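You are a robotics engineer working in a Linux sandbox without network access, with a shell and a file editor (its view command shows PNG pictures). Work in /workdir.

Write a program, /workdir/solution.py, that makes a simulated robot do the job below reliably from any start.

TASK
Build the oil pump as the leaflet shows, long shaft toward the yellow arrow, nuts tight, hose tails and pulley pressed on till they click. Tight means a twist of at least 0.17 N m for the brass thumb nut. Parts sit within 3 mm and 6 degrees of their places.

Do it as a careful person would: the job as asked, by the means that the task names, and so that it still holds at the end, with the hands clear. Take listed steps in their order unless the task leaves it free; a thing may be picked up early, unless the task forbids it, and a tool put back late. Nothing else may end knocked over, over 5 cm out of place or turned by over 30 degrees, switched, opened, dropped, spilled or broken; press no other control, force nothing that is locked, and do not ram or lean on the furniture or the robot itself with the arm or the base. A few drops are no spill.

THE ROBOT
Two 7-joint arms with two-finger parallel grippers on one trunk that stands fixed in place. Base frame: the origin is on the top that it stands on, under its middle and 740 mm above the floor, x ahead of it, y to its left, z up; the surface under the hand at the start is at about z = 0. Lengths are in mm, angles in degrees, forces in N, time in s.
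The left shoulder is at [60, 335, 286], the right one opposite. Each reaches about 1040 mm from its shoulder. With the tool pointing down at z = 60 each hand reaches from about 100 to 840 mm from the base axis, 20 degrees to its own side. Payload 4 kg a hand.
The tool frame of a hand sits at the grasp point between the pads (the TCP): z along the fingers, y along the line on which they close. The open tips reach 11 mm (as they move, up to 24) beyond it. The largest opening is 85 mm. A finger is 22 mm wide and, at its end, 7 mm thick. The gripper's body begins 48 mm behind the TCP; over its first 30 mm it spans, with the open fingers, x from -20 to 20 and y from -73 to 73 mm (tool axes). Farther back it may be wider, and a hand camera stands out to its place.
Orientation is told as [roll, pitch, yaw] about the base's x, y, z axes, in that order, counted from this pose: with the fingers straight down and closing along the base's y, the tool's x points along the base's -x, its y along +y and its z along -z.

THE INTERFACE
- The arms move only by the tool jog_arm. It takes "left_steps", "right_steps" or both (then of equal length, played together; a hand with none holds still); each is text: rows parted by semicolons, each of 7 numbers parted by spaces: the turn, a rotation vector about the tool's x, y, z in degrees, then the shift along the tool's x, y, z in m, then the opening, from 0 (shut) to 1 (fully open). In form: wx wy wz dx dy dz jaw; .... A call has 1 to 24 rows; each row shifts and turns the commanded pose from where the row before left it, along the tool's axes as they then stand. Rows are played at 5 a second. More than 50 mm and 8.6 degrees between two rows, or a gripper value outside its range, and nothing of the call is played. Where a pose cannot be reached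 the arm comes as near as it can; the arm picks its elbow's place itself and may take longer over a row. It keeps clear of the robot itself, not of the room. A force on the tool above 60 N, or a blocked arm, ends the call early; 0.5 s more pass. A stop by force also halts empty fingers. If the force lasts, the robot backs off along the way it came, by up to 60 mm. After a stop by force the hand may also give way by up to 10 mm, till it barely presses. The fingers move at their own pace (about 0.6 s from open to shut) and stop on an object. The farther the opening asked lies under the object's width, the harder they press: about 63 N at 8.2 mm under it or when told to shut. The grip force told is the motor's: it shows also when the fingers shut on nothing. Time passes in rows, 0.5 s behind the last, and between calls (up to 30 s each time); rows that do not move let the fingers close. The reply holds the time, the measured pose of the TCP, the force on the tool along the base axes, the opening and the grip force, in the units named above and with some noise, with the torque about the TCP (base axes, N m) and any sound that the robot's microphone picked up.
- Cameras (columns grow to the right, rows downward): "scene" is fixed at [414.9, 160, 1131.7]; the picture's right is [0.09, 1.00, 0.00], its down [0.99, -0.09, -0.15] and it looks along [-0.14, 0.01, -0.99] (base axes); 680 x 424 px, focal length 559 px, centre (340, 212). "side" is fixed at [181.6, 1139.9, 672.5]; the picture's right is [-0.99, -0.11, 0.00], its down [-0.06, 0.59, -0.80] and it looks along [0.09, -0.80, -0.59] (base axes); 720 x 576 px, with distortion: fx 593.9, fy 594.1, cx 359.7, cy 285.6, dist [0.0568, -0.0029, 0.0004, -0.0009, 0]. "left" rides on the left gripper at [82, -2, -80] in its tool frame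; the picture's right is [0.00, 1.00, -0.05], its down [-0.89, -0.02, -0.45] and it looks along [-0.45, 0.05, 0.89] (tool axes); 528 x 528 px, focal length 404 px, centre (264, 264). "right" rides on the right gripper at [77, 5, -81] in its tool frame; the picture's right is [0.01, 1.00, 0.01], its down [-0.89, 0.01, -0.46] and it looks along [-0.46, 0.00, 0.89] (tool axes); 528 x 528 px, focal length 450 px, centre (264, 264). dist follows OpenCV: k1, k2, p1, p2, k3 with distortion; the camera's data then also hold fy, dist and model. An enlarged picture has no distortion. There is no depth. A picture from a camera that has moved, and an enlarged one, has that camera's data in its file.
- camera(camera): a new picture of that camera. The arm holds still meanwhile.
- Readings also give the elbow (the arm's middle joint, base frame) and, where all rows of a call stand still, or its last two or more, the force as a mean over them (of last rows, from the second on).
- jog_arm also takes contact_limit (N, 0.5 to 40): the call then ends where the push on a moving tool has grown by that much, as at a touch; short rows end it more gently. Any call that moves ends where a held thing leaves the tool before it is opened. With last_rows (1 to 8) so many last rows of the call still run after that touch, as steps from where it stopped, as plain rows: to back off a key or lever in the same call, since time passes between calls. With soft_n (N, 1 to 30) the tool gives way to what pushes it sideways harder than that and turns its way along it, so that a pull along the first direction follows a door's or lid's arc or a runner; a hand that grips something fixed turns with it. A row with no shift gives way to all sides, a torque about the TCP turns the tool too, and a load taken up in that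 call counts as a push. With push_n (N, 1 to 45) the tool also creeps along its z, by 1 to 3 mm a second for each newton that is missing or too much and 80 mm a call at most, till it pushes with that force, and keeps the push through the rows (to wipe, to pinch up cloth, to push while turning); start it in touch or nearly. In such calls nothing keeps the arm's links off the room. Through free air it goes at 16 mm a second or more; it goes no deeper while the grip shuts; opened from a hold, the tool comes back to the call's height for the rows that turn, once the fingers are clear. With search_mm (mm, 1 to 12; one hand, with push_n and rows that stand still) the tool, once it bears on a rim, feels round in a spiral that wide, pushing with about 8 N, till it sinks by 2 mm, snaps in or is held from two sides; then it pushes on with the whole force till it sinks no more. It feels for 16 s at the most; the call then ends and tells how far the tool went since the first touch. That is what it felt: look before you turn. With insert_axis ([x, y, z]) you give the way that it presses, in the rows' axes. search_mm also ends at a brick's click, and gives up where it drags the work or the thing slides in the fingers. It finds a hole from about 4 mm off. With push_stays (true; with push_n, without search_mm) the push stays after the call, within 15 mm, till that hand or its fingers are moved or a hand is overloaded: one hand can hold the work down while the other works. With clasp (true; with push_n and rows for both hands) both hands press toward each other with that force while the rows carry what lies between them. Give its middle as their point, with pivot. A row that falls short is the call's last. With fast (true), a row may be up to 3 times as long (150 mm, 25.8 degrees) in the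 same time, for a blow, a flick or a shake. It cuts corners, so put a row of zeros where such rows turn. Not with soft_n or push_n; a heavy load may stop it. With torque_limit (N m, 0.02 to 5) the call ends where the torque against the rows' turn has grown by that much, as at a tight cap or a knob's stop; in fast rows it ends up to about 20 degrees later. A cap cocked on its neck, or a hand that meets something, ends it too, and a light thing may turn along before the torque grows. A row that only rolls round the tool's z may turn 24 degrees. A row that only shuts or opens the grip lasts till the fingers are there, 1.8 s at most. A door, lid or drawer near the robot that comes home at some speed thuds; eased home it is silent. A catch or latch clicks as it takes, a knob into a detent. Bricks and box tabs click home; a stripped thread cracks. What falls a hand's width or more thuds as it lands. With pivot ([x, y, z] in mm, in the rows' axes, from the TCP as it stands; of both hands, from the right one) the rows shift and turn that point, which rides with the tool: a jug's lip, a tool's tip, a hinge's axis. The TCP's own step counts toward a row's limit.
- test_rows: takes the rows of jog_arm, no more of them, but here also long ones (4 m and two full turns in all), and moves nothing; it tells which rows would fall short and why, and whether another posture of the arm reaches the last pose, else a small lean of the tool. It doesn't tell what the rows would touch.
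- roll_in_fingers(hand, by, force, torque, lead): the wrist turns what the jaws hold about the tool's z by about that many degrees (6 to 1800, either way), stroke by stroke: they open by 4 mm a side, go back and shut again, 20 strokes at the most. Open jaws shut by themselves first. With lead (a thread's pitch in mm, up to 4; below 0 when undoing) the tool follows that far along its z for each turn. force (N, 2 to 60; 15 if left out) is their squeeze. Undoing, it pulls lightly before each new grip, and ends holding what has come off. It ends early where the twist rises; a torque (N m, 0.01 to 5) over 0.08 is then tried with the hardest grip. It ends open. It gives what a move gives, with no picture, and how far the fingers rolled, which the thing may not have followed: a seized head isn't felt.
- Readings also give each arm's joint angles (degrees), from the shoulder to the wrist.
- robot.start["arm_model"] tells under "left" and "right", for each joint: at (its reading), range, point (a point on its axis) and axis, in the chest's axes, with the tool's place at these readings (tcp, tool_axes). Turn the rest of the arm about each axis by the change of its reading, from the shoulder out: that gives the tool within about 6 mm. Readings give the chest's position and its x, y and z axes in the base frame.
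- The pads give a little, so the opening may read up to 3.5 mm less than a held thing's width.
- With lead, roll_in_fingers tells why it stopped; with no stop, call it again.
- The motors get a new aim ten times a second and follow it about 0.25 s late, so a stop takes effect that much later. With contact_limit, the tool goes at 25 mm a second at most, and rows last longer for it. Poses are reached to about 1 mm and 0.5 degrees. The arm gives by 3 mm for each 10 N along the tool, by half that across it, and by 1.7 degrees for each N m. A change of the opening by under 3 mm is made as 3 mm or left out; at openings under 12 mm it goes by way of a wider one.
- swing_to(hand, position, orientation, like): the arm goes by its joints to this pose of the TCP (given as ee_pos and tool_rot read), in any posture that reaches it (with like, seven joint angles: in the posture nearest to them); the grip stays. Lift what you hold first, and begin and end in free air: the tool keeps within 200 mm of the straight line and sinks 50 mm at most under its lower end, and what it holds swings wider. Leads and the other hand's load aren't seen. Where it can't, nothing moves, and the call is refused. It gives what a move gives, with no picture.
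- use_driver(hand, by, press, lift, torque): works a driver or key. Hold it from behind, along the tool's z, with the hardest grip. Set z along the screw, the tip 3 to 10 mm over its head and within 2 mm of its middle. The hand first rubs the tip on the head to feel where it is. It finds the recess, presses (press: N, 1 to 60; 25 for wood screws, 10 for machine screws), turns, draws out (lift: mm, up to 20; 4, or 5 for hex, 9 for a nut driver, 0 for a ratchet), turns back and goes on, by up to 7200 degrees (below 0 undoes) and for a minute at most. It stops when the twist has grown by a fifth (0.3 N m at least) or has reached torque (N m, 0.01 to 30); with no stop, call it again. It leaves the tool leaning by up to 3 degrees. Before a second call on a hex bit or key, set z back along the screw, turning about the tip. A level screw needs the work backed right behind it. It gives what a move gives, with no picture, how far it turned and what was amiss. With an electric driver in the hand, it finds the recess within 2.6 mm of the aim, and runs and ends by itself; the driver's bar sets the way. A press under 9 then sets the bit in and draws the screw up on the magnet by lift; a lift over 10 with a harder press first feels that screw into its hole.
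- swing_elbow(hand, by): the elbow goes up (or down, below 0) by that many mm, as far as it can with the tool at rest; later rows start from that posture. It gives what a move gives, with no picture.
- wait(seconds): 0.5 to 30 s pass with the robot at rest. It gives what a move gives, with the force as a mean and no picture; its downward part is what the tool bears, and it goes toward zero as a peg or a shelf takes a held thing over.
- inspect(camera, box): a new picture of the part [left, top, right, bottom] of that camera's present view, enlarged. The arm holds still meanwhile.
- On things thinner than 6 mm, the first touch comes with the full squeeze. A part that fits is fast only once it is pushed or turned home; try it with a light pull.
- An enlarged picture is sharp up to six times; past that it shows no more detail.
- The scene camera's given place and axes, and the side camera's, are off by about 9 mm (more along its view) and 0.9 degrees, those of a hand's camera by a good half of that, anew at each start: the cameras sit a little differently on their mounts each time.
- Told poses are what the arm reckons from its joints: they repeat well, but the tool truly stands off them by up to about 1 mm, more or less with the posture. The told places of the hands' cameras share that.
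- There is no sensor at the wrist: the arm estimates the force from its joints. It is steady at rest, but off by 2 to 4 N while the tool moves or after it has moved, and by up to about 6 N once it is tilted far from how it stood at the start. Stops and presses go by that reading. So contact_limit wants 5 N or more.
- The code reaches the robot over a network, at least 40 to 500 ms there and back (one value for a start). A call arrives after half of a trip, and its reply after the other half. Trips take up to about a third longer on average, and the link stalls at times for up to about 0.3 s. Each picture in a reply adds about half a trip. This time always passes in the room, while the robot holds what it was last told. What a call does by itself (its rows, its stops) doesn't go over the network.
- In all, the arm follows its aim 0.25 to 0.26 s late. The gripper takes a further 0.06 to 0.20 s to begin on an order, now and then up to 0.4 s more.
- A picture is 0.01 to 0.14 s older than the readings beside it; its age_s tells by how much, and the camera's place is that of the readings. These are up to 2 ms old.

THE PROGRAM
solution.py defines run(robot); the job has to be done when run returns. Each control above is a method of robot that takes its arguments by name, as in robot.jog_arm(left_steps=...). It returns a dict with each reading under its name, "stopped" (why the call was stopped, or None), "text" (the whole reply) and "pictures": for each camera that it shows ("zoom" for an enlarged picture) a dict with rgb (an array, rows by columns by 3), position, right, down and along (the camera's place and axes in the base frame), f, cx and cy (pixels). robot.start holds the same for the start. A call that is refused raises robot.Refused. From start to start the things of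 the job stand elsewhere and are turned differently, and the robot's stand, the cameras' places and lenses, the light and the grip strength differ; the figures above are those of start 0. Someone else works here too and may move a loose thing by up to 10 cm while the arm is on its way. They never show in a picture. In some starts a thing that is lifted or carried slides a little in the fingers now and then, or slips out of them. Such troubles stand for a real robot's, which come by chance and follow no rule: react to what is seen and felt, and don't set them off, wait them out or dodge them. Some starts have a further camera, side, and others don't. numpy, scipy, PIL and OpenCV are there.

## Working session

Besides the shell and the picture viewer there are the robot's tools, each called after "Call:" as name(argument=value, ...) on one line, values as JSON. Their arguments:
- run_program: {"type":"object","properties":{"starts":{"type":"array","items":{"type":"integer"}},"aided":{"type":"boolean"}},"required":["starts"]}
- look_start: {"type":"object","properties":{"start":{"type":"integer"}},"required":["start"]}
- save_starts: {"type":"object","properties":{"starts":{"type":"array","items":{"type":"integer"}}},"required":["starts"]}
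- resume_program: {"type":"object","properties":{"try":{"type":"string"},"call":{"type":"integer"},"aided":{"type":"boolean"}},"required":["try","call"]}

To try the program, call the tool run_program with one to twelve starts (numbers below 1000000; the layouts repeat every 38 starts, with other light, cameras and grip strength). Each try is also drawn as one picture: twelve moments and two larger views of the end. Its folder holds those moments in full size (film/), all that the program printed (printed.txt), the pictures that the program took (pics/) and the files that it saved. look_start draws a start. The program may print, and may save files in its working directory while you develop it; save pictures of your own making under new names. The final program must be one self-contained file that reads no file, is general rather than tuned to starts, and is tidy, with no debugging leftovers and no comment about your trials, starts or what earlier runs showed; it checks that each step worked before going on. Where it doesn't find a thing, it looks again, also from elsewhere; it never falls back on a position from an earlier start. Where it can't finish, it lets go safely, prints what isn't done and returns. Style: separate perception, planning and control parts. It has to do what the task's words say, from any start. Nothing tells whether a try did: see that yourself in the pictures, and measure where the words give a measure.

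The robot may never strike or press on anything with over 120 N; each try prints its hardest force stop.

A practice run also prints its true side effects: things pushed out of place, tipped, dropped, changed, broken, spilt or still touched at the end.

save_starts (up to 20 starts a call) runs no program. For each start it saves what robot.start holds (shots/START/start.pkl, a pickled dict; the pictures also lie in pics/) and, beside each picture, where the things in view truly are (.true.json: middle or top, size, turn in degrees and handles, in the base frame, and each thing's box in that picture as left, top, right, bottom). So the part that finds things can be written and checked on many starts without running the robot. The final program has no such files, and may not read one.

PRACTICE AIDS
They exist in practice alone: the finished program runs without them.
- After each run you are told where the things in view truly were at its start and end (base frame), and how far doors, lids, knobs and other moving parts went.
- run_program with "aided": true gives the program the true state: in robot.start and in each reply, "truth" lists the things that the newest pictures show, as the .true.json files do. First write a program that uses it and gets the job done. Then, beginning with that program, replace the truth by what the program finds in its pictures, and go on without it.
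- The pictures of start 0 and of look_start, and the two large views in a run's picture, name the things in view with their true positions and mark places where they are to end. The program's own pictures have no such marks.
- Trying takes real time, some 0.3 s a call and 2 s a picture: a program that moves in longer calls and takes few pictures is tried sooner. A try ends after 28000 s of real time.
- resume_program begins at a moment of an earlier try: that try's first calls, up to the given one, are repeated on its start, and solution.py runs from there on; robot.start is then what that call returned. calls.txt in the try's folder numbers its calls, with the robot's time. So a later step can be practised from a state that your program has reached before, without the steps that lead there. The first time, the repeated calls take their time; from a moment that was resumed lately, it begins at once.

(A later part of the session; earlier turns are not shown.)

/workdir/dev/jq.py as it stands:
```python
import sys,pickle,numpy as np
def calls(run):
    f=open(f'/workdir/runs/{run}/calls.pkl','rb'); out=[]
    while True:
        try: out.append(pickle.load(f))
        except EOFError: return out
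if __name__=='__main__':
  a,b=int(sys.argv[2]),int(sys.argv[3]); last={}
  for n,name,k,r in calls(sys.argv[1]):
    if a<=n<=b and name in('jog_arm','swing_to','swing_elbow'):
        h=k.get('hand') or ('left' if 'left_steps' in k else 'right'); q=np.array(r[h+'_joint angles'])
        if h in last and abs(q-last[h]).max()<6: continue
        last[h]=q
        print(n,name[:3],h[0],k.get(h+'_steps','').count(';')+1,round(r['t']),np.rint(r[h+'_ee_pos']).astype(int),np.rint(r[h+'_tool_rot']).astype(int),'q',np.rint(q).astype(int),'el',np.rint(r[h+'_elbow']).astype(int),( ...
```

```bash
cd /workdir && cat src/30_detect.py src/40_kin.py src/45_path.py
```

```text
def materials(view, bare):
    """Masks of the materials, told by their colours against the bench round them."""
    logs = np.log(cv2.GaussianBlur(view.rgb.astype(np.float32), (0, 0), 1.3) + 10)
    weight = bare[::8, ::8].astype(np.float32)
    bench = cv2.GaussianBlur(logs[::8, ::8] * weight[..., None], (0, 0), 10) + 1e-3 * np.median(logs[bare], axis=0)
    bench /= cv2.GaussianBlur(weight, (0, 0), 10)[..., None] + 1e-3
    logs -= cv2.resize(bench, bare.shape[::-1])
    (red, blue), light = np.moveaxis(tint(logs), -1, 0), logs[..., 1]
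    masks = {"wood": (red > 0.03) & (red - blue < 0.3) & (light < -0.25),
             "green": red < -0.25,
             "black": (blue - red > 0.08) & (red > -0.3) & (light < -0.35),
             "steel": (blue - red > 0.07) & (red > -0.27) & (light > -0.6),
             "bright": (blue - red > 0.07) & (red > -0.27) & (light > -0.33),
             "brass": (red - blue > 0.35) | (blue < -0.15) & (red > -0.25)}
    return {name: mask & view.usable & ~bare for name, mask in masks.items()}


def lying_poses(kind, tilt):
    """The rotations in which a thing is tried at this tilt."""
    period = PARTS[kind].period if kind in PARTS else 180
    step, upright = 3 if SHAPES[kind].reach > 60 else 6, tilt % 180 == 0
    yaws = np.arange(0, (period or step) if upright else 360, step)
    rolls = (0, period / 2) if period and not upright else (0,)
    return [turn(Z * yaw) @ turn(Y * tilt) @ turn(Z * roll) for yaw in yaws for roll in rolls]


@dataclass(frozen=True)
class Family:
    """Things that look alike from afar."""
    kinds: tuple
    material: str
    size: float               # of the patch of material that gives one away
    least_share: float        # of the material in that patch
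    lookalikes: tuple         # other things of that colour


FAMILIES = (
    Family(("block",), "wood", 170, 0.2, ("robot", "base")),
    Family(("cover",), "green", 110, 0.3, ("base",)),
    Family(("case",), "steel", 130, 0.18, ("robot", "base")),
    Family(("pulley",), "black", 44, 0.25, ("robot", "base", "block", "cover")),
    Family(GEARS, "steel", 36, 0.15, ("robot", "bolts", "case", "cover")),
    Family(("nut", "hose tail", "bush"), "brass", 26, 0.15, ("arrow",)),
    Family(("dowel",), "bright", 9, 0.15,
           ("robot", "bolts", "case", "cover", "pulley", "long gear", "short gear", "nut", "hose tail", "bush")),
)


class Finder:
    """Finds the loose things in one view, and brings the scene up to date."""

    def __init__(self, view, bare, scene):
        self.view, self.bare, self.scene = view, bare, scene
        self.masks = materials(view, bare)
        self.density = view.pixels_per_mm(view.at_height(view.centre, scene.bench))

    def update(self):
        view, scene = self.view, self.scene
        scene.loose = [body for body in scene.loose if not self.gone(body)]
        trim = [Body(kind, scene.pump.pose, scene.pump.scale) for kind in ("arrow", "bolts")]
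        for family in FAMILIES:
            kinds = [kind for kind in family.kinds if scene.lacks(kind)]
            if kinds:
                known = [body for body in trim + scene.built() + scene.bodies() if body.kind in family.lookalikes]
                known += [body for body in scene.built() if body.kind in family.kinds]
                mask = self.masks[family.material] & ~view.cover(known, 2.5)
                for pixel in self.candidates(mask, family):
                    self.explain(pixel, kinds, mask, family)

    def box(self, mask, size):
        """The mask's area in square mm within a square of this size round each pixel."""
        side = round(size * self.density) | 1
        return cv2.boxFilter(mask.astype(np.float32), -1, (side, side), borderType=cv2.BORDER_CONSTANT) * size ** 2

    def candidates(self, mask, family):
        """Pixels in the middle of patches of the mask that have the bench, or what is known, all round them."""
        view, size = self.view, family.size
        ground = (self.bare | view.cover(self.scene.bodies(), 8)) & view.usable
        share = self.box(self.box(mask, size), size / 2) * 4 / size ** 4
        inner = self.box(view.usable, size + 24)
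        surrounded = (self.box(ground, size + 70) - self.box(ground, size + 24)
                      > (0.35 if size > 50 else 0.55) * (self.box(view.usable, size + 70) - inner))
        side = round(size * self.density / 2) | 1
        highest = share == cv2.dilate(share, np.ones((side, side), np.uint8))
        share *= highest & surrounded & (inner > 0.55 * (size + 24) ** 2)
        for _ in range(14):
            _, top, _, pixel = cv2.minMaxLoc(share)
            if top < family.least_share:
                break
            cv2.circle(share, pixel, int(0.8 * max(size, 20) * self.density), 0, -1)
            yield np.array(pixel, float)

    def shown(self, body):
        return self.view.shows(self.view.project(body.world(body.shape.surface))).mean()

    def gone(self, body):
        return self.shown(body) > 0.5 and self.bare[self.view.cover([body])].mean() > 0.4

    def explain(self, pixel, kinds, mask, family):
        """Enters the thing that lies at a pixel, if any, in the scene."""
        view, scene = self.view, self.scene
        spot = view.at_height(pixel, scene.bench) if family.size > 50 else scene.ground_along(view, pixel)
        sight = np.linspace(view.at_height(pixel, scene.bench), view.at_height(pixel, spot[2] + 90), 25)
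        known = [body for body in scene.loose if body.kind in family.kinds and body.distance(sight).min() < 3]
        others = [body for body in scene.bodies() if body not in known]
        reach = max(SHAPES[kind].reach for kind in kinds)
        near = np.linalg.norm(view.pixels() - pixel, axis=-1) < 1.2 * reach * view.pixels_per_mm(spot)
        mask = mask & near & ~view.cover([body for body in others if body.kind in family.kinds], 1)
        options, mirrors, shade = [], family.material in ("steel", "bright"), mask.astype(np.float32)

        def consider(guess, doubt, bonus):
            body = measure_loose(guess, [view], others, doubt)
            merit = self.merit(body, mask, mirrors, others)
            if merit:
                options.append((merit + bonus, body))

        for body in known:
            if body.kind in kinds:
                consider(body, 6, 0.05 + body.lead)
        leeway = 12 + reach / (2 if reach > 100 else 6)
        edges = EdgeField(view if mirrors else view.marked(mask), spot, 1.4 * reach + leeway,
                          1.1 if reach < 60 else 40 / reach)
        for tilts, bonus in ((USUAL_TILTS, 0.05), (ODD_TILTS, 0.0)):
            if tilts is ODD_TILTS and (kinds == ["dowel"] and "dowel" not in scene.upset
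                                       or any(merit > 1.45 for merit, _ in options)):
                break
            for kind, tilt in [(kind, tilt) for kind in kinds for tilt in tilts.get(kind, ())]:
                guesses = [edges.slide(self.laid(kind, rotation, pixel, spot), leeway, others)
                           for rotation in lying_poses(kind, tilt)]
                for guess in () if mirrors else guesses:
                    guess.score *= sample(shade, view.project(guess.skin)[None]).mean() ** 2
                likeliest = best(guesses)
                consider(likeliest, 0, bonus)
                if 70 < tilt < 110:
                    consider(best(guess for guess in guesses if guess.axis @ likeliest.axis < -0.5), 0, bonus)
        if options:
            merit, found = max(options, key=rating)
            rivals = [rival for rival, body in options if body.kind != found.kind]
            found.lead = min(0.2, merit - max(rivals, default=0))
            if self.shown(found) > (0.6 if family.size > 50 else 0.8):
                scene.loose = [body for body in scene.loose if body not in known] + [found]

    def laid(self, kind, rotation, pixel, spot):
        """A thing that rests at the spot's height and has its middle on the pixel's line of sight."""
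        body = Body(kind, pose(spot, rotation), self.scene.pump.scale)
        in_block = kind == "dowel" and rotation[2, 2] > 0.99 and 12 < spot[2] - self.scene.bench < 24
        body = resting(body, spot[2] - BLOCK_SOCKET * body.scale * in_block)
        return body.at(shifted(body.pose, self.view.at_height(pixel, body.middle[2]) - body.middle))

    def merit(self, body, mask, mirrors, others):
        """How well a body explains the edges and a patch of its material; 0 if it is not to be believed."""
        view = self.view
        patch = view.cover([body]) & view.usable
        ring = view.cover([body], 22) & ~view.cover([body], 10) & view.usable
        if self.shown(body) < 0.3 or not ring.any():
            return 0.0
        filled, explained = mask[patch].mean(), mask[patch].sum() / max(mask.sum(), 1)
        ground = (self.bare | view.cover(others, 8))[ring].mean()
        least = 0.42 if mirrors or body.reach > 60 else np.clip(1.05 - filled * explained ** 0.5, 0.25, 0.6)
        if body.kind == "block" or body.kind == "dowel" and body.pose[2, 3] > self.scene.bench + 3:
            least = 0.3
        if (body.score < least or filled < 0.1 or explained < 0.5
                or self.bare[patch].mean() > 0.35 or ground < (0.72 if body.kind == "dowel" else 0.5)
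                or min(other.distance(body.middle[None])[0] for other in others) < 0.5):
            return 0.0
        return body.score + explained * (1.0 if mirrors else filled)


# ======================================================================================
# Planning
# ======================================================================================

COLUMN, UPPER_ARM = 9, 17      # an arm's spheres up to these cover its column, and its upper arm and elbow


class Kinematics:
    """One arm's chain: roll and pitch joints by turns, straight up when all read zero."""

    def __init__(self, start, hand):
        model = start["arm_model"][hand]
        chest = pose(start["chest position"], np.array(start["chest axes"], float).T)
        points = apply(chest, model["point"])
        axes = unit(np.array(model["axis"], float) @ chest[:3, :3].T)
        undo = np.eye(4)
        self.points, self.axes = np.zeros((7, 3)), np.zeros((7, 3))
        for k, reading in enumerate(model["at"]):
            self.points[k], self.axes[k] = apply(undo, points[k]), undo[:3, :3] @ axes[k]
            undo = undo @ self._about(points[k], axes[k], -reading)
        self.tool = undo @ chest @ pose(model["tcp"], np.array(model["tool_axes"], float).T)
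        self.limits = np.array(model["range"], float)
        self.signs = np.sign([axis[1 if k % 2 else 2] for k, axis in enumerate(self.axes)])
        self.shoulder = np.array([*self.points[0, :2], self.points[1, 2]])
        self.upper, self.fore = np.diff(self.points[[1, 3, 5], 2])
        self.hand = self.tool[2, 3] - self.points[5, 2]
        self.sideways = self.points[5, 1] - self.points[0, 1]

    @staticmethod
    def _about(point, axis, angle):
        rotation = turn(axis * angle)
        return pose(point - rotation @ point, rotation)

    def forward(self, joints):
        """The tool's pose, and a point on each joint's axis, and the axes."""
        frame, points, axes = np.eye(4), [], []
        for point, axis, angle in zip(self.points, self.axes, joints):
            points.append(apply(frame, point))
            axes.append(frame[:3, :3] @ axis)
            frame = frame @ self._about(point, axis, angle)
        return frame @ self.tool, np.array(points), np.array(axes)

    def posture(self, tool):
        """Joint angles with the elbow up for a tool pose; the stretched arm's if it is too far."""
        wrist = tool[:3, 3] - self.hand * tool[:3, 2] - self.shoulder
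        out = np.sqrt(max(wrist[0] ** 2 + wrist[1] ** 2 - self.sideways ** 2, 1.0))
        swing = heading(wrist) - np.degrees(np.arctan2(self.sideways, out))
        cosine = (out ** 2 + wrist[2] ** 2 - self.upper ** 2 - self.fore ** 2) / (2 * self.upper * self.fore)
        bend = np.arccos(np.clip(cosine, -1, 1))
        lean = np.arctan2(out, wrist[2]) - np.arctan2(self.fore * np.sin(bend), self.upper + self.fore * np.cos(bend))
        forearm = turn(Z * swing) @ turn(Y * np.degrees(lean + bend))
        rest = forearm.T @ tool[:3, :3] @ self.tool[:3, :3].T
        roll, pitch = heading(rest[:, 2]), np.degrees(np.arccos(np.clip(rest[2, 2], -1, 1)))
        spin = heading([-rest[2, 0], rest[2, 1]])
        if abs(roll) > 125:
            roll, pitch, spin = roll + 180, -pitch, spin + 180
        return wrap(self.signs * np.array([swing, np.degrees(lean), 0, np.degrees(bend), roll, pitch, spin]))

    def margin(self, joints):
        """Degrees to spare at the tightest joint; the rolls need room for the elbow's drift."""
        below = joints - self.limits[:, 0] - (10, 5, 10, 16, 20, 6, 22)
        above = self.limits[:, 1] - joints - (10, 5, 10, 4, 20, 6, 22)
        return min(below.min(), above.min())

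    def overreach(self, joints):
        """By how many degrees the elbow is too straight, or the wrist too bent."""
        return max(self.limits[3, 0] + 10 - joints[3], abs(joints[5]) + 4 - self.limits[5, 1])

    def trespass(self, tool):
        """How near the hand and the forearm come to the axis of the other arm's column."""
        wrist = apply(tool, (0, 0, -self.hand))
        points = np.vstack([np.linspace(self.shoulder, wrist, 9), apply(tool, [(40, 0, -100), (0, 0, -45)])])
        return np.linalg.norm((points - self.shoulder * (1, -1, 1))[:, :2], axis=1).min()

    def follow(self, joints, tools):
        """The postures that the least joint motion gives along a path of tool poses."""
        postures = []
        for goal in tools:
            for _ in range(2):
                tool, points, axes = self.forward(joints)
                jacobian = np.vstack([np.cross(axes, tool[:3, 3] - points).T / 1000, axes.T])
                error = np.r_[(goal[:3, 3] - tool[:3, 3]) / 1000,
                              np.radians(turn_vector(goal[:3, :3] @ tool[:3, :3].T))]
                step = jacobian.T @ np.linalg.solve(jacobian @ jacobian.T + 1e-5 * np.eye(6), error)
                joints = joints + np.degrees(step)
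            postures.append(joints)
        return postures

    def keeps_elbow_up(self, joints, tools):
        postures = np.array(self.follow(joints, tools))
        inside = (postures > self.limits[:, 0] + 3) & (postures < self.limits[:, 1] - 3)
        return inside.all() and abs(postures[:, 2]).max() < 40 and abs(postures[-1, 2]) < 25

    def spheres(self, joints):
        """Centres and radii of spheres that cover the arm from its foot to the fingertips."""
        tool, points, _ = self.forward(joints)
        corners = [self.shoulder * (1, 1, 0), self.shoulder, points[3], points[5], apply(tool, (0, 0, -150))]
        links = [np.linspace(a, b, n, endpoint=False) for a, b, n in zip(corners, corners[1:], (6, 8, 6, 3))]
        hand = apply(tool, [(20, 0, -150), (70, 0, -100), (0, 0, -90), (0, 0, -45), (0, 0, 0)])
        return np.vstack(links + [hand]), np.r_[np.full(23, 52.0), 65, 32, 72, 72, 50]


ROW_MM, ROW_DEGREES = 46.0, 8.4
HOVER = 90.0              # how far behind a grasp the hand stops to look


def straight(a, b, step=ROW_MM):
    """Poses from a (left out) to b, one for each row."""
    distance, angle = gap(a, b)
    count = max(1, int(np.ceil(max(distance / step, angle / ROW_DEGREES))))
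    return [blend(a, b, k / count) for k in range(1, count + 1)]


def paced(poses):
    """Resamples a dense path into rows, with a short last one to settle on."""
    cost = np.cumsum([0] + [max(d / ROW_MM, a / ROW_DEGREES) + 1e-6
                            for d, a in map(gap, poses, poses[1:])])
    ease = min(0.3, cost[-1] / 2)
    marks = np.r_[np.linspace(0, cost[-1] - ease, int(np.ceil(cost[-1] - ease)) + 1)[1:], cost[-1]]
    places = np.interp(marks, cost, np.arange(len(poses)))
    steps = np.minimum(places.astype(int), len(poses) - 2)
    return [blend(poses[k], poses[k + 1], place - k) for k, place in zip(steps, places)]


def raised(tool, height):
    return shifted(tool, Z * max(0.0, height - tool[2, 3]))


def nearest_on(path, tool):
    between = [blend(a, b, share) for a, b in itertools.pairwise(path) for share in np.linspace(0, 1, 21)]
    return min(between, key=lambda other: np.hypot(*gap(other, tool)))


def bearing_down(kinematics, tool, lead):
    """The aim, so many mm lower, with which a tool presses straight down: the arm gives outward as well as up."""
    outward = (tool[:3, 3] - kinematics.shoulder) * (1, 1, 0)
    return shifted(tool, -lead * (Z + outward / max(1100.0, np.linalg.norm(outward) / 0.42)))


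def transit(kinematics, joints, start, goal, height, tuck=0.0):
    """A path that rises to `height`, swings round the shoulder with the elbow up, and sinks onto the goal.

    Halfway it is drawn toward the shoulder by the share `tuck` of its reach beyond the folded arm's.
    """
    first, last = raised(start, height), raised(goal, height)
    begin, end = kinematics.posture(first), kinematics.posture(last)
    if begin[5] * joints[5] < 0:
        begin = begin * (1, 1, 1, 1, 1, -1, 1) + (0, 0, 0, 0, 180, 0, 180)
    begin = joints + wrap(begin - joints)
    offsets = [inverse(kinematics.forward(q)[0]) @ p for q, p in ((begin, first), (end, last))]
    middle = []
    for share in np.linspace(0, 1, 3 + int(np.abs(end - begin).max() / 8)):
        tool = kinematics.forward(begin + share * (end - begin))[0] @ blend(*offsets, share)
        line = first[2, 3] + share * (last[2, 3] - first[2, 3])
        outward = (tool[:3, 3] - kinematics.shoulder) * (1, 1, 0)
        inward = tuck * np.sin(np.pi * share) * max(0.0, np.linalg.norm(outward) - 290)
        middle.append(shifted(raised(tool, line), -inward * unit(outward)))
    return paced([start] + middle + [goal])


def swing_stages(kinematics, joints, path, height):
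    """Poses along a path, so close that swings from one to the next stay near it."""
    tools = [raised(tool, height) for tool in path]
    points = np.array([tool[:3, 3] for tool in tools])
    for count in range(1, 6):
        stages = [tools[max(0, len(tools) * k // count - 1)] for k in range(1, count + 1)]
        pairs = list(itertools.pairwise([joints] + [kinematics.posture(stage) for stage in stages]))
        halfway = [kinematics.forward((a + b) / 2)[0][:3, 3] for a, b in pairs]
        strays = [np.linalg.norm(points - point, axis=1).min() for point in halfway]
        if max(abs(a[0] - b[0]) for a, b in pairs) < 90 and max(strays[count > 1:]) < 40:
            break
    return stages
```

```bash
cd /workdir && cat src/50_plan.py; cat dev/q8.py; cat dev/audit.py
```

```text
class Scene:
    """What is known of the bench: the pump as built so far, the loose parts and the rest."""

    def __init__(self, pump, shoulders):
        self.pump = pump
        self.mast = mast()
        self.fixed = self.mast + [column(shoulder) for shoulder in shoulders]
        self.relief = Relief(pump.middle)
        self.loose = []
        self.upset = set()    # kinds of which one may have fallen over
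        self.doubts = []      # places where a part was expected and not got
        self.fitted = {}      # (kind, place): pose in the pump's nominal frame

    @property
    def bench(self):
        return self.pump.world((0, 0, -BASE_HEIGHT))[2]

    def anchor(self, frame):
        """Puts the pump at this pose, and what lies on the bench at the height that goes with it."""
        for body in self.loose:
            body.pose = shifted(body.pose, Z * (frame[2, 3] - self.pump.pose[2, 3]))
        self.pump = self.pump.at(frame)

    def bodies(self, but=None):
        return [body for body in [self.pump] + self.fixed + self.loose if body is not but]

    def seat(self, kind, place, height=None, yaw=0.0):
        """A part at its place in the pump, seated or with its underside at another nominal height."""
        height = PARTS[kind].home if height is None else height
        rotation = self.pump.pose[:3, :3] @ turn(Z * yaw)
        return Body(kind, pose(self.pump.world((*place, height)), rotation), self.pump.scale)

    def built(self):
        return [self.seat(kind, place, yaw=heading(frame[:, 0])) for (kind, place), frame in self.fitted.items()]

    def lacks(self, kind):
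        """How many things of a kind are still about on the bench."""
        return 1 if kind == "block" else sum((kind, place) not in self.fitted for place in PARTS[kind].places)

    def doubted(self, body):
        return sum(np.linalg.norm(body.middle - place) < 15 for place in self.doubts)

    def knows_all(self, kind):
        return sum(body.kind == kind and self.doubted(body) < 2 for body in self.loose) >= self.lacks(kind)

    def ground_along(self, view, pixel):
        """Where a small thing seen at this pixel rests: on the pump, the block or the bench."""
        carriers = [self.pump] + [body for body in self.loose if body.kind == "block"]
        for height in (COVER_TOP + BASE_HEIGHT, CASE_TOP + BASE_HEIGHT, BASE_HEIGHT, BLOCK_HEIGHT, PLATE_HEIGHT):
            z = self.bench + height * self.pump.scale
            probes = view.at_height(pixel, z + 10) - np.outer((11, 8.5), Z)
            if any(under < 0 < over for under, over in (body.distance(probes) for body in carriers)):
                return view.at_height(pixel, z)
        return view.at_height(pixel, self.bench)

    def yaw_of(self, body):
        return heading(body.pose[:, 0]) - heading(self.pump.pose[:, 0])

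    def build_in(self, kind, place, body):
        self.fitted[kind, place] = pose((*place, PARTS[kind].home), turn(Z * self.yaw_of(body)))
        shape = base_shape()
        for (name, _), frame in self.fitted.items():
            shape.include(SHAPES[name], frame)
        self.pump = Body("base", self.pump.pose, self.pump.scale, shape=shape)

    def clearance(self, tool, opening, but=None, enough=12.0):
        """The room round the hand at this pose, up to `enough`."""
        hand = gripper(tool, opening)
        points = hand.world(hand.shape.surface)
        spare = np.where(hand.shape.surface[:, 2] < -40, 0, enough + 2)
        room = min(enough, (points[:, 2] - self.bench + spare).min())
        for body in self.bodies(but):
            if room > 0 and hand.distance(body.middle[None])[0] < body.reach + room:
                room = min(room, hand.clearance(body))
        return room

    def room(self, points):
        """Each point's distance from the leaflet, the mast, the walls and the like."""
        foot, pole = (body.distance(points) for body in self.mast)
        return np.min([self.relief.room(points - Z * self.bench), foot + 25, pole], 0)

    def crowding(self, kinematics, joints):
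        """By how many mm an arm in this posture lacks room."""
        centres, radii = kinematics.spheres(joints)
        lack = radii + 15 - self.room(centres)
        return max(0.0, lack[UPPER_ARM:].max(), lack[COLUMN:UPPER_ARM].max() / 4)


def arm_gap(spheres, other_spheres):
    (centres, radii), (other_centres, other_radii) = spheres, other_spheres
    return (np.linalg.norm(centres[:, None] - other_centres, axis=-1) - radii[:, None] - other_radii).min()


@dataclass
class Route:
    goal: np.ndarray
    height: float
    tuck: float
    spheres: tuple            # what the arm sweeps on the way
    cost: float


def plan_route(scene, arm, goal, lowest):
    """The lowest route to a goal that passes over the parts and keeps clear of what is tall."""
    load = arm.load.body.skin[::5] if arm.load else np.zeros((1, 3))
    carried = np.vstack([gripper(pose(), arm.jaw).skin, load])
    path = transit(arm.kinematics, arm.joints, arm.pose, goal, lowest)
    hang = max(-(carried @ tool[2, :3]).min() for tool in path)
    lowest = max(lowest, max(body.skin[:, 2].max() for body in [scene.pump] + scene.loose) + 15 + hang)
    chosen = None
    for rise, tuck in itertools.product(range(0, 301, 75), (0.0, 0.5, 0.9)):
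        cost = rise / 15 + 8 * tuck
        if chosen is None or cost < chosen.cost and (rise == 0 or lowest + rise < 480):
            path = transit(arm.kinematics, arm.joints, arm.pose, goal, lowest + rise, tuck)
            postures = [arm.kinematics.posture(tool) for tool in path]
            for tool, joints in zip(path, postures):
                lacks = (scene.crowding(arm.kinematics, joints), 170 - arm.kinematics.trespass(tool),
                         25 - scene.room(apply(tool, load)).min(), 8 * arm.kinematics.overreach(joints))
                cost += (np.maximum(lacks, 0) ** 2).sum() / 60
            if chosen is None or cost < chosen.cost:
                chosen = Route(goal, lowest + rise, tuck, swept_spheres(arm.kinematics, postures), cost)
    return chosen


def swept_spheres(kinematics, postures):
    spheres = [kinematics.spheres(joints) for joints in postures]
    return (np.vstack([centres[COLUMN:] for centres, _ in spheres]),
            np.concatenate([radii[COLUMN:] for _, radii in spheres]))


def plan_parking(scene, arm, busy):
    """A route for an idle arm to a place that is clear of the room, of the pump and of the spheres `busy`."""
    kinematics, options = arm.kinematics, []
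    azimuths = np.arange(-45, 136, 15) * np.sign(kinematics.shoulder[1])
    for azimuth, radius, spin in itertools.product(azimuths, (230, 300, 380), (-80, 0, 80)):
        place = kinematics.shoulder * (1, 1, 0) + level(azimuth) * radius + Z * 370
        tool = pose(place, turn(Z * (azimuth + 180 + spin)) @ TOOL_DOWN)
        joints = kinematics.posture(tool)
        room = arm_gap(swept_spheres(kinematics, [joints]), busy)
        away = np.linalg.norm((place - scene.pump.middle)[:2])
        options.append((3 * crowding_cost(scene, arm, tool) + 6 * max(0.0, 60 - room) - 0.15 * min(room, 250)
                        - 0.05 * min(away, 400) - 0.03 * min(kinematics.trespass(tool), 800)
                        + abs(joints - arm.joints).max() / 15, tool))
    return plan_route(scene, arm, min(options, key=rating)[1], scene.bench + 225)


def plan_vantage(scene, arm, target, distance, points, weights):
    """(merit, tool pose) of the arm's best place for seeing weighted points round a target."""
    leans = [turn(level(angle) * tilt) for tilt in (20, 38) for angle in range(0, 360, 45)]
    chosen = (-np.inf, None)
    for lean, yaw in itertools.product([np.eye(3)] + leans, range(0, 360, 30)):
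        rotation = lean @ turn(Z * yaw) @ TOOL_DOWN
        lens = arm.lens.seen_from(pose(target - distance * rotation[:, 2], rotation @ turn(X * -6)))
        tool = lens.pose @ inverse(arm.mount)
        joints = arm.kinematics.posture(tool)
        if arm.kinematics.margin(joints) < 3 or tool[2, 3] < scene.bench + 150:
            continue
        steep = unit(lens.eye - points)[:, 2] ** 2
        merit = (100 * (weights * steep) @ lens.shows(lens.project(points), 35) / weights.sum()
                 - arm.reluctance(tool) - angle_between(tool[:3, 2], -Z) / 20 - trespass_cost(arm.kinematics, tool))
        if merit > chosen[0]:
            crowding = scene.crowding(arm.kinematics, joints)
            merit -= 2 * crowding if crowding < 25 else np.inf
        if merit > chosen[0] and scene.clearance(tool, WIDEST, enough=40.0) > 39:
            chosen = (merit, tool)
    return chosen


def calibration_poses(scene, kinematics, apart):
    """Tool poses that show the pump's base from three sides, so many degrees apart."""
    centre = scene.pump.pose[:3, 3]
    azimuth, poses = heading(centre - kinematics.shoulder), []
    for spin, distance in ((-apart, 140), (0, 190), (apart, 140)):
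        rotations = [turn(level(azimuth + 90) * lean) @ turn(Z * (azimuth + 180 + spin)) @ TOOL_DOWN
                     for lean in range(-40, 41, 5)]
        poses.append(min((pose(centre - distance * rotation[:, 2], rotation) for rotation in rotations),
                         key=lambda tool: reach_cost(kinematics, tool)
                         + scene.crowding(kinematics, kinematics.posture(tool))))
    return poses


def plan_touch(scene, arm, points, opening):
    """(cost, tool pose) of the arm's best way to lay its fingertips on one of these points of the pump."""
    tip, options = fingertip(opening), []
    for point, spin, lean in itertools.product(points, range(0, 360, 30), range(-40, 41, 10)):
        rotation = turn(Z * (heading(point - arm.kinematics.shoulder) + spin)) @ TOOL_DOWN @ turn(Y * lean)
        corner = (-np.sign(rotation[2, 0].round(3)) * (PAD_HALF - PAD_CORNER), 0, tip - PAD_CORNER)
        tool = pose(point + PAD_CORNER * Z - rotation @ corner, rotation)
        options.append((reach_cost(arm.kinematics, tool) + arm.reluctance(tool) + abs(lean) / 2, tool))
    chosen = (np.inf, None)
    for cost, tool in sorted(options, key=rating):
        if cost + room_cost(9) >= chosen[0]:
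            break
        cost += room_cost(scene.clearance(shifted(tool, 8 * Z), opening) - 3) + crowding_cost(scene, arm, tool)
        chosen = min(chosen, (cost, tool), key=rating)
    return chosen


def plan_stroke(scene, arm, tool):
    """How far back and how far forward the hand is free to roll about its own axis from this pose."""
    kinematics, ends = arm.kinematics, []
    crowded = max(10.0, scene.crowding(kinematics, arm.joints) + 5)
    for way in (-10, 10):
        joints, angle = arm.joints, 0
        while abs(angle) < 300:
            rolled = tool @ pose(rotation=turn(Z * (angle + way)))
            joints, hand = kinematics.follow(joints, [rolled])[0], gripper(rolled, 33)
            if (kinematics.margin(joints) < min(-5.0, kinematics.margin(arm.joints) - 2) or abs(joints[2]) > 40
                    or scene.crowding(kinematics, joints) > crowded or min(map(hand.clearance, scene.fixed)) < 12):
                break
            angle += way
        ends.append(angle)
    return ends


def pad_reach(direction, tip):
    """How far a pad reaches from the TCP along a direction in the tool's frame."""
    return (PAD_HALF - PAD_CORNER) * abs(direction[0]) + (tip - PAD_CORNER) * direction[2] + PAD_CORNER


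def pinch_pose(body, pinch, rotation, support, aside):
    """The tool pose with this rotation that gets most of the pads on the pinch, and how many mm that is.

    `aside` is the range of the pinch's distance from the pads' middle line.
    """
    tip, point = fingertip(pinch.width * body.scale), body.world(pinch.point)
    x, depth = np.meshgrid(np.arange(aside[0], aside[1] + 0.1, 0.5), np.arange(2, 12, 0.25))
    spots = np.stack([x, 0 * x, tip - depth], -1)
    purchase = np.minimum(PAD_HALF - abs(x), depth) + 0.02 * (depth - abs(x))
    limits = [(-Z, point[2] - support - 1.2 - (pinch.width / 2 + 10) * abs(rotation[2, 1]))]
    beneath = 90 - angle_between(body.axis, rotation[:, 2])
    if beneath < 5 or pinch.shoulder:
        overhang = pinch.shoulder * np.tan(np.radians(np.clip(beneath, 0, 80)))
        limits.append((-body.axis, (pinch.point[2] - pinch.floor - overhang) * body.scale))
    for direction, room in limits:
        direction = direction @ rotation
        purchase[pad_reach(direction, tip) - spots @ direction > room] = 0
    spot = np.unravel_index(purchase.argmax(), purchase.shape)
    return pose(point - rotation @ spots[spot], rotation), purchase[spot]


def pinch_poses(body, aside, dearest):
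    """(tool pose, width, cost) of the ways to take a loose part, up to a surcharge."""
    support = body.skin[:, 2].min()
    for pinch in PARTS[body.kind].pinches:
        cants = (0, -5, 5, -10, 10)
        if pinch.across:
            closings = [side * body.pose[:3, :3] @ pinch.across for side in (1, -1)]
        elif abs(body.axis[2]) > 0.98:
            closings, cants = unit(np.cross(body.axis, level(np.arange(0, 360, 15)))), (0,)
        else:
            closings = [side * unit(np.cross(body.axis, Z)) for side in (1, -1)]
        for closing, cant in itertools.product(closings, cants):
            across = unit(np.cross(closing, -Z))
            upright = np.column_stack([across, closing, np.cross(across, closing)])
            lean = np.degrees(np.arctan2(-body.axis @ across, -body.axis @ upright[:, 2]))
            canted = turn(across if pinch.across else body.axis, cant) @ upright
            cost = pinch.surcharge + abs(cant) * (8 if pinch.across else 3)
            for tilt in np.arange(-60, 61, 15) + wrap(lean, 15):
                if abs(tilt) < pinch.most_tilt + 1 and cost <= dearest:
                    tool, purchase = pinch_pose(body, pinch, canted @ turn(Y * tilt), support, aside)
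                    if purchase > 2.4:
                        yield tool, pinch.width * body.scale, cost + 3 * max(0.0, 6 - purchase)


def reach_cost(kinematics, tool):
    """How awkward a tool pose, and the way down to it, is for an arm."""
    margin = min(kinematics.margin(kinematics.posture(shifted(tool, offset)))
                 for offset in (0 * Z, HOVER * Z, -HOVER * tool[:3, 2]))
    if margin < 0:
        return np.inf
    tilt = angle_between(tool[:3, 2], -Z)
    return (0.5 * max(0.0, 25 - margin) + tilt / 3 + tilt ** 2 / 150 + 6 * max(0.0, tilt - 61)
            + trespass_cost(kinematics, tool))


def trespass_cost(kinematics, tool):
    distance = kinematics.trespass(tool)
    return np.inf if distance < 150 else max(0.0, 300 - distance) / 10


def room_cost(room):
    return np.inf if room < 0.5 else 40 / room


def crowding_cost(scene, arm, tool):
    crowding = scene.crowding(arm.kinematics, arm.kinematics.posture(tool))
    return crowding / 3 + crowding ** 2 / 15


def hovering(tool):
    return tool @ pose(-HOVER * Z)


@dataclass
class Grasp:
    cost: float
    arm: object = None
    body: Body = None
    tool: np.ndarray = None   # the tool's pose when it grips
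    width: float = 0.0
    opening: float = WIDEST
    direct: bool = False      # whether it leads to the part's seat


def carried_over(tool, planned, seen):
    """A tool pose on a part, moved to where the part is now seen; only a flange's turn about its axis counts."""
    rotation = seen.pose[:3, :3] @ planned.pose[:3, :3].T
    if PARTS[seen.kind].period < 180:
        rotation = turn_onto(planned.axis, seen.axis)
    return pose(seen.pose[:3, 3], rotation) @ shifted(tool, -planned.pose[:3, 3])


class GraspPlanner:
    """Chooses how to take one loose part, and where to put it: on its seat, or first elsewhere on the bench.

    A choice of goals is a function of the part and the tool's pose on it.  It gives pairs of
    the part at a goal and a function that tells the cost of what then remains to be done.
    """

    def __init__(self, scene, arms, moving, place):
        self.scene, self.arms, self.moving, self.place = scene, arms, moving, place
        self.part = PARTS[moving.kind]
        self.most_skew = 4 if self.part.fit == "thread" else 80      # of the fingers against the part's axis
        self._release_costs, self._onward_costs = {}, {}

    def seat_goals(self, body, tool):
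        if angle_between(tool[:3, 2], -body.axis) > self.most_skew:
            return []
        if self.part.period >= 180:
            yaws = np.arange(0, 360, self.part.period)
        else:
            yaws = np.arange(0, 360, 15) - heading(body.pose[:3, :3].T @ tool[:3, 1])
        return [(self.scene.seat(body.kind, self.place, self.part.release, yaw), float) for yaw in yaws]

    def bench_goals(self, body, tool):
        known = np.array(USUAL_TILTS[body.kind] + ODD_TILTS.get(body.kind, ()))
        now = known[abs(known - angle_between(self.moving.axis, Z)).argmin()]
        tilts = {*USUAL_TILTS[body.kind], now} | ({90} & set(known) if now == 180 else set())
        roll = 90 - heading(body.pose[:3, :3].T @ tool[:3, 1])
        goals = []
        for spot, tilt, yaw, side in itertools.product(self.spots, tilts, range(0, 360, 30), (0, 180)):
            goal = body.at(pose(spot, turn(Z * yaw) @ turn(Y * tilt) @ turn(Z * (roll + side))))
            goal = resting(goal.at(shifted(goal.pose, spot - goal.middle)), self.scene.bench)
            key = (*spot, tilt, yaw if tilt % 180 else (yaw + roll + side) // 45 if self.part.period >= 180 else 0)
            goals.append((goal, functools.partial(self.onward_cost, goal, key)))
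        return goals

    def spots(self):
        """Free places on the bench: one handy for each arm, and two for both."""
        scene, relief, spots = self.scene, self.scene.relief, []
        room = ndimage.distance_transform_edt(relief.bare)[relief.bare] * relief.CELL
        points = relief.grid.points(scene.bench)[relief.bare]
        for body in scene.bodies(self.moving):
            room = np.minimum(room, body.distance(points + 4 * Z))
        room -= self.moving.reach
        cost = np.where(room > 15, 2500 / np.clip(room, 15, 110), np.inf)
        for end in (self.moving.middle, scene.pump.middle):
            cost += np.linalg.norm(points - end, axis=1) / 60
        for arms in [[arm] for arm in self.arms] + [self.arms] * 2:
            stretch = [abs(np.linalg.norm((points - arm.kinematics.shoulder)[:, :2], axis=1) - 480) for arm in arms]
            choice = (cost + (np.max(stretch, axis=0) / 35) ** 2).argmin()
            if np.isfinite(cost[choice]):
                spots.append(points[choice])
                cost[np.linalg.norm(points - points[choice], axis=1) < 70] = np.inf
        return spots

    def onward_cost(self, goal, key):
        """The cost of seating the part from a place on the bench; high, and more for more tilt, if it cannot be."""
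        if key not in self._onward_costs:
            self._onward_costs[key] = min(self.grasp(goal, self.seat_goals).cost, 300 + 3 * angle_between(goal.axis, Z))
        return self._onward_costs[key]

    def release_cost(self, arm, tool, width):
        key = (arm.hand, *np.rint(tool[:3, 3] / 2), *np.rint(tool[:3, :3].ravel() * 20))
        if key not in self._release_costs:
            spin = arm.kinematics.posture(tool)[6] * arm.kinematics.signs[6]
            cost = reach_cost(arm.kinematics, tool) + arm.distrust(tool)
            cost += abs(spin + 60) / 12 if self.part.fit == "thread" else abs(spin) / 40
            if np.isfinite(cost):
                cost += room_cost(self.scene.clearance(shifted(tool, 4 * Z), width + 8, self.moving, 4.0))
                cost += crowding_cost(self.scene, arm, tool)
            self._release_costs[key] = cost
        return self._release_costs[key]

    def destination(self, arm, body, tool, width, goals):
        """(cost, goal) of the best goal for a part held in this way."""
        hold, chosen = inverse(body.pose) @ tool, (np.inf, None)
        for goal, onward in goals(body, tool):
            cost = self.release_cost(arm, goal.pose @ hold, width)
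            if cost < chosen[0]:
                chosen = min(chosen, (cost + onward(), goal), key=rating)
        return chosen

    def approach(self, tool, width):
        """(cost, opening) of the best way for the fingers to get round the part."""
        options = []
        for slack, dearer in ((7, 0), (4, 3), (2, 12)):
            opening = min(WIDEST, width + 2 * slack)
            swept = tool @ pose(Z * (fingertip(width) - fingertip(opening)))
            options.append((room_cost(self.scene.clearance(swept, opening, self.moving)) + dearer, opening))
            if options[0][0] < room_cost(6):
                break
        return min(options)

    def grasp(self, body, goals):
        """The best grasp that takes the part to one of the goals; its cost is infinite if there is none."""
        ways = [body]
        if self.part.reversible:
            ways = [way for way in (body, overturned(body, X)) if way.axis[2] > -0.3]
        chosen, at_present = Grasp(np.inf), body is self.moving
        least = room_cost(4) if goals == self.seat_goals else 85 if body.kind == "hose tail" else 20
        for aside, dearer in (((-9, 9), 0), ((-9, -6), 12), ((6, 9), 12)):
            if dearer and (chosen.cost < least + 50 or not at_present):
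                break
            options = [Grasp(cost + dearer + reach_cost(arm.kinematics, tool) + arm.reluctance(tool), arm, way, tool, width)
                       for way in ways for tool, width, cost in pinch_poses(way, aside, 100 * at_present)
                       for arm in self.arms]
            for grasp in sorted(options, key=lambda option: option.cost):
                if grasp.cost + room_cost(12) + least >= chosen.cost:
                    break
                if goals == self.seat_goals and angle_between(grasp.tool[:3, 2], -grasp.body.axis) > self.most_skew:
                    continue
                extra, grasp.opening = self.approach(grasp.tool, grasp.width)
                grasp.cost += extra + max(crowding_cost(self.scene, grasp.arm, tool)
                                          for tool in (grasp.tool, hovering(grasp.tool)))
                if grasp.cost + least < chosen.cost:
                    grasp.cost += self.destination(grasp.arm, grasp.body, grasp.tool, grasp.width, goals)[0]
                    chosen = min(chosen, grasp, key=lambda option: option.cost)
        chosen.direct = goals == self.seat_goals
        return chosen


from fake import *
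from jq import calls
from multiprocessing import Pool
np.set_printoptions(precision=1,floatmode='fixed')
def one(run):
  c=restore(run,999); C={n:(k,r) for n,_,k,r in calls(run)}; first=None; out=[]
  for n,d in kept(run,'held'):
    k,r=C[n]; h=k['camera']; m=max(i for i in C if i<=n and h+'_opening' in C[i][1]); op=C[m][1][h+'_opening']
    put_state(c,d); t=d['tool']; v=unpack(d['view']); w=copy.copy(v); w.usable=np.ones_like(v.usable); F=gripper(t,op,False)
    if first is None or n-first[0]>9 or d['b'][0]!=first[1].kind:
        b=B(d['b']); o=c.scene.bodies()
        a=measure_held(b,v,o,t,False); b2=measure_held(b,w,o+[F],t,False); first=(n,a.at(inverse(t)@a.pose),b2.at(inverse(t)@b2.pose)); continue
    s='%s %d %s'%(run[-7:],n,d['b'][0][:4])
    for b,vv,o in((first[1],v,[c.scene.pump]),(first[2],w,[c.scene.pump,F])):
        b=b.at(t@b.pose); r=measure_held(b,vv,o,t,True); s+=' | %.2f %.2f %s'%(b.score,r.score,(r.pose[:3,3]-b.pose[:3,3])@t[:3,:3])
    s+=' diff %s'%(first[2].pose[:3,3]-first[1].pose[:3,3])
    if d['b'][0] in('dowel','hose tail','cover','long gear'): out.append(s)
    first=None
  return '\n'.join(out)
for o in Pool(2).imap(one,sys.argv[1:]): print(o)
from jq import *
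import re
for run in sys.argv[1:]:
    C=calls(run); odd=[]; nuts=[]; cur=''; q3=0; Fm=0; snaps=0
    L=open(f'/workdir/runs/{run}/log.txt').read()
    marks={int(a):b for a,b in re.findall(r'#(\d+) ===== (\w+)',L)}
    for n,name,k,r in C:
        if n-1 in marks and cur: nuts.append(cur); cur=''
        if name not in('jog_arm','swing_to'): continue
        h=k.get('hand') or ('left' if 'left_steps' in k else 'right'); s=r['stopped'] or ''
        F=np.linalg.norm(r[h+'_force']); M=np.linalg.norm(r[h+'_moment']); Fm=max(Fm,F); q3=max(q3,abs(r[h+'_joint angles'][2])); snaps+='snap' in r['text'].partition('heard:')[2]
        R=np.array([[float(x) for x in w.split()] for w in k[h+'_steps'].split(';')]) if name=='jog_arm' else np.ones((9,7))
        if 'torque_limit' in k:
            slow=abs(R[0,2])<2.1; cur+=('T%.2f'%k['torque_limit'] if s else 'x') if slow else 's' if s else '.'
        elif s and 'as was asked' not in s: odd.append((n,s[:70]))
        if 'out of reach' in r['text']: odd.append((n,r['text'].split('out of reach')[1][35:130].split('\n')[0]))
        if np.abs(R[:,3:6]).sum()>0.03 and 'contact_limit' not in k and len(R)!=24 and (F>7.5 or M>1.0): odd.append((n,'F%.0f M%.1f'%(F,M)))
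        for w in ('crack','lean','block'):
            if w in r['text']: odd.append((n,w))
    print(run,'calls',n,'Fmax %.0f q3 %.0f snaps %d'%(Fm,q3,snaps),'nuts',nuts)
    print('   odd',odd)
    print('  ',' | '.join(re.sub(r'\s+',' ',x) for x in re.findall(r'#\d+ (?:REFUSED.{0,40}|lowered False.*|PRINT Try.*|PRINT Stop.*|HOOK|put down)',L)).replace('PRINT Trying again: the ',''))
    print('   felt',re.findall(r'felt rise (-?\d+\.?\d?)',L),'low',[(int(a),b,float(c)) for a,b,c in re.findall(r'#(\d+) (held True|seated|recognise|pump).*score (.*)',L) if float(c)<.42])
```

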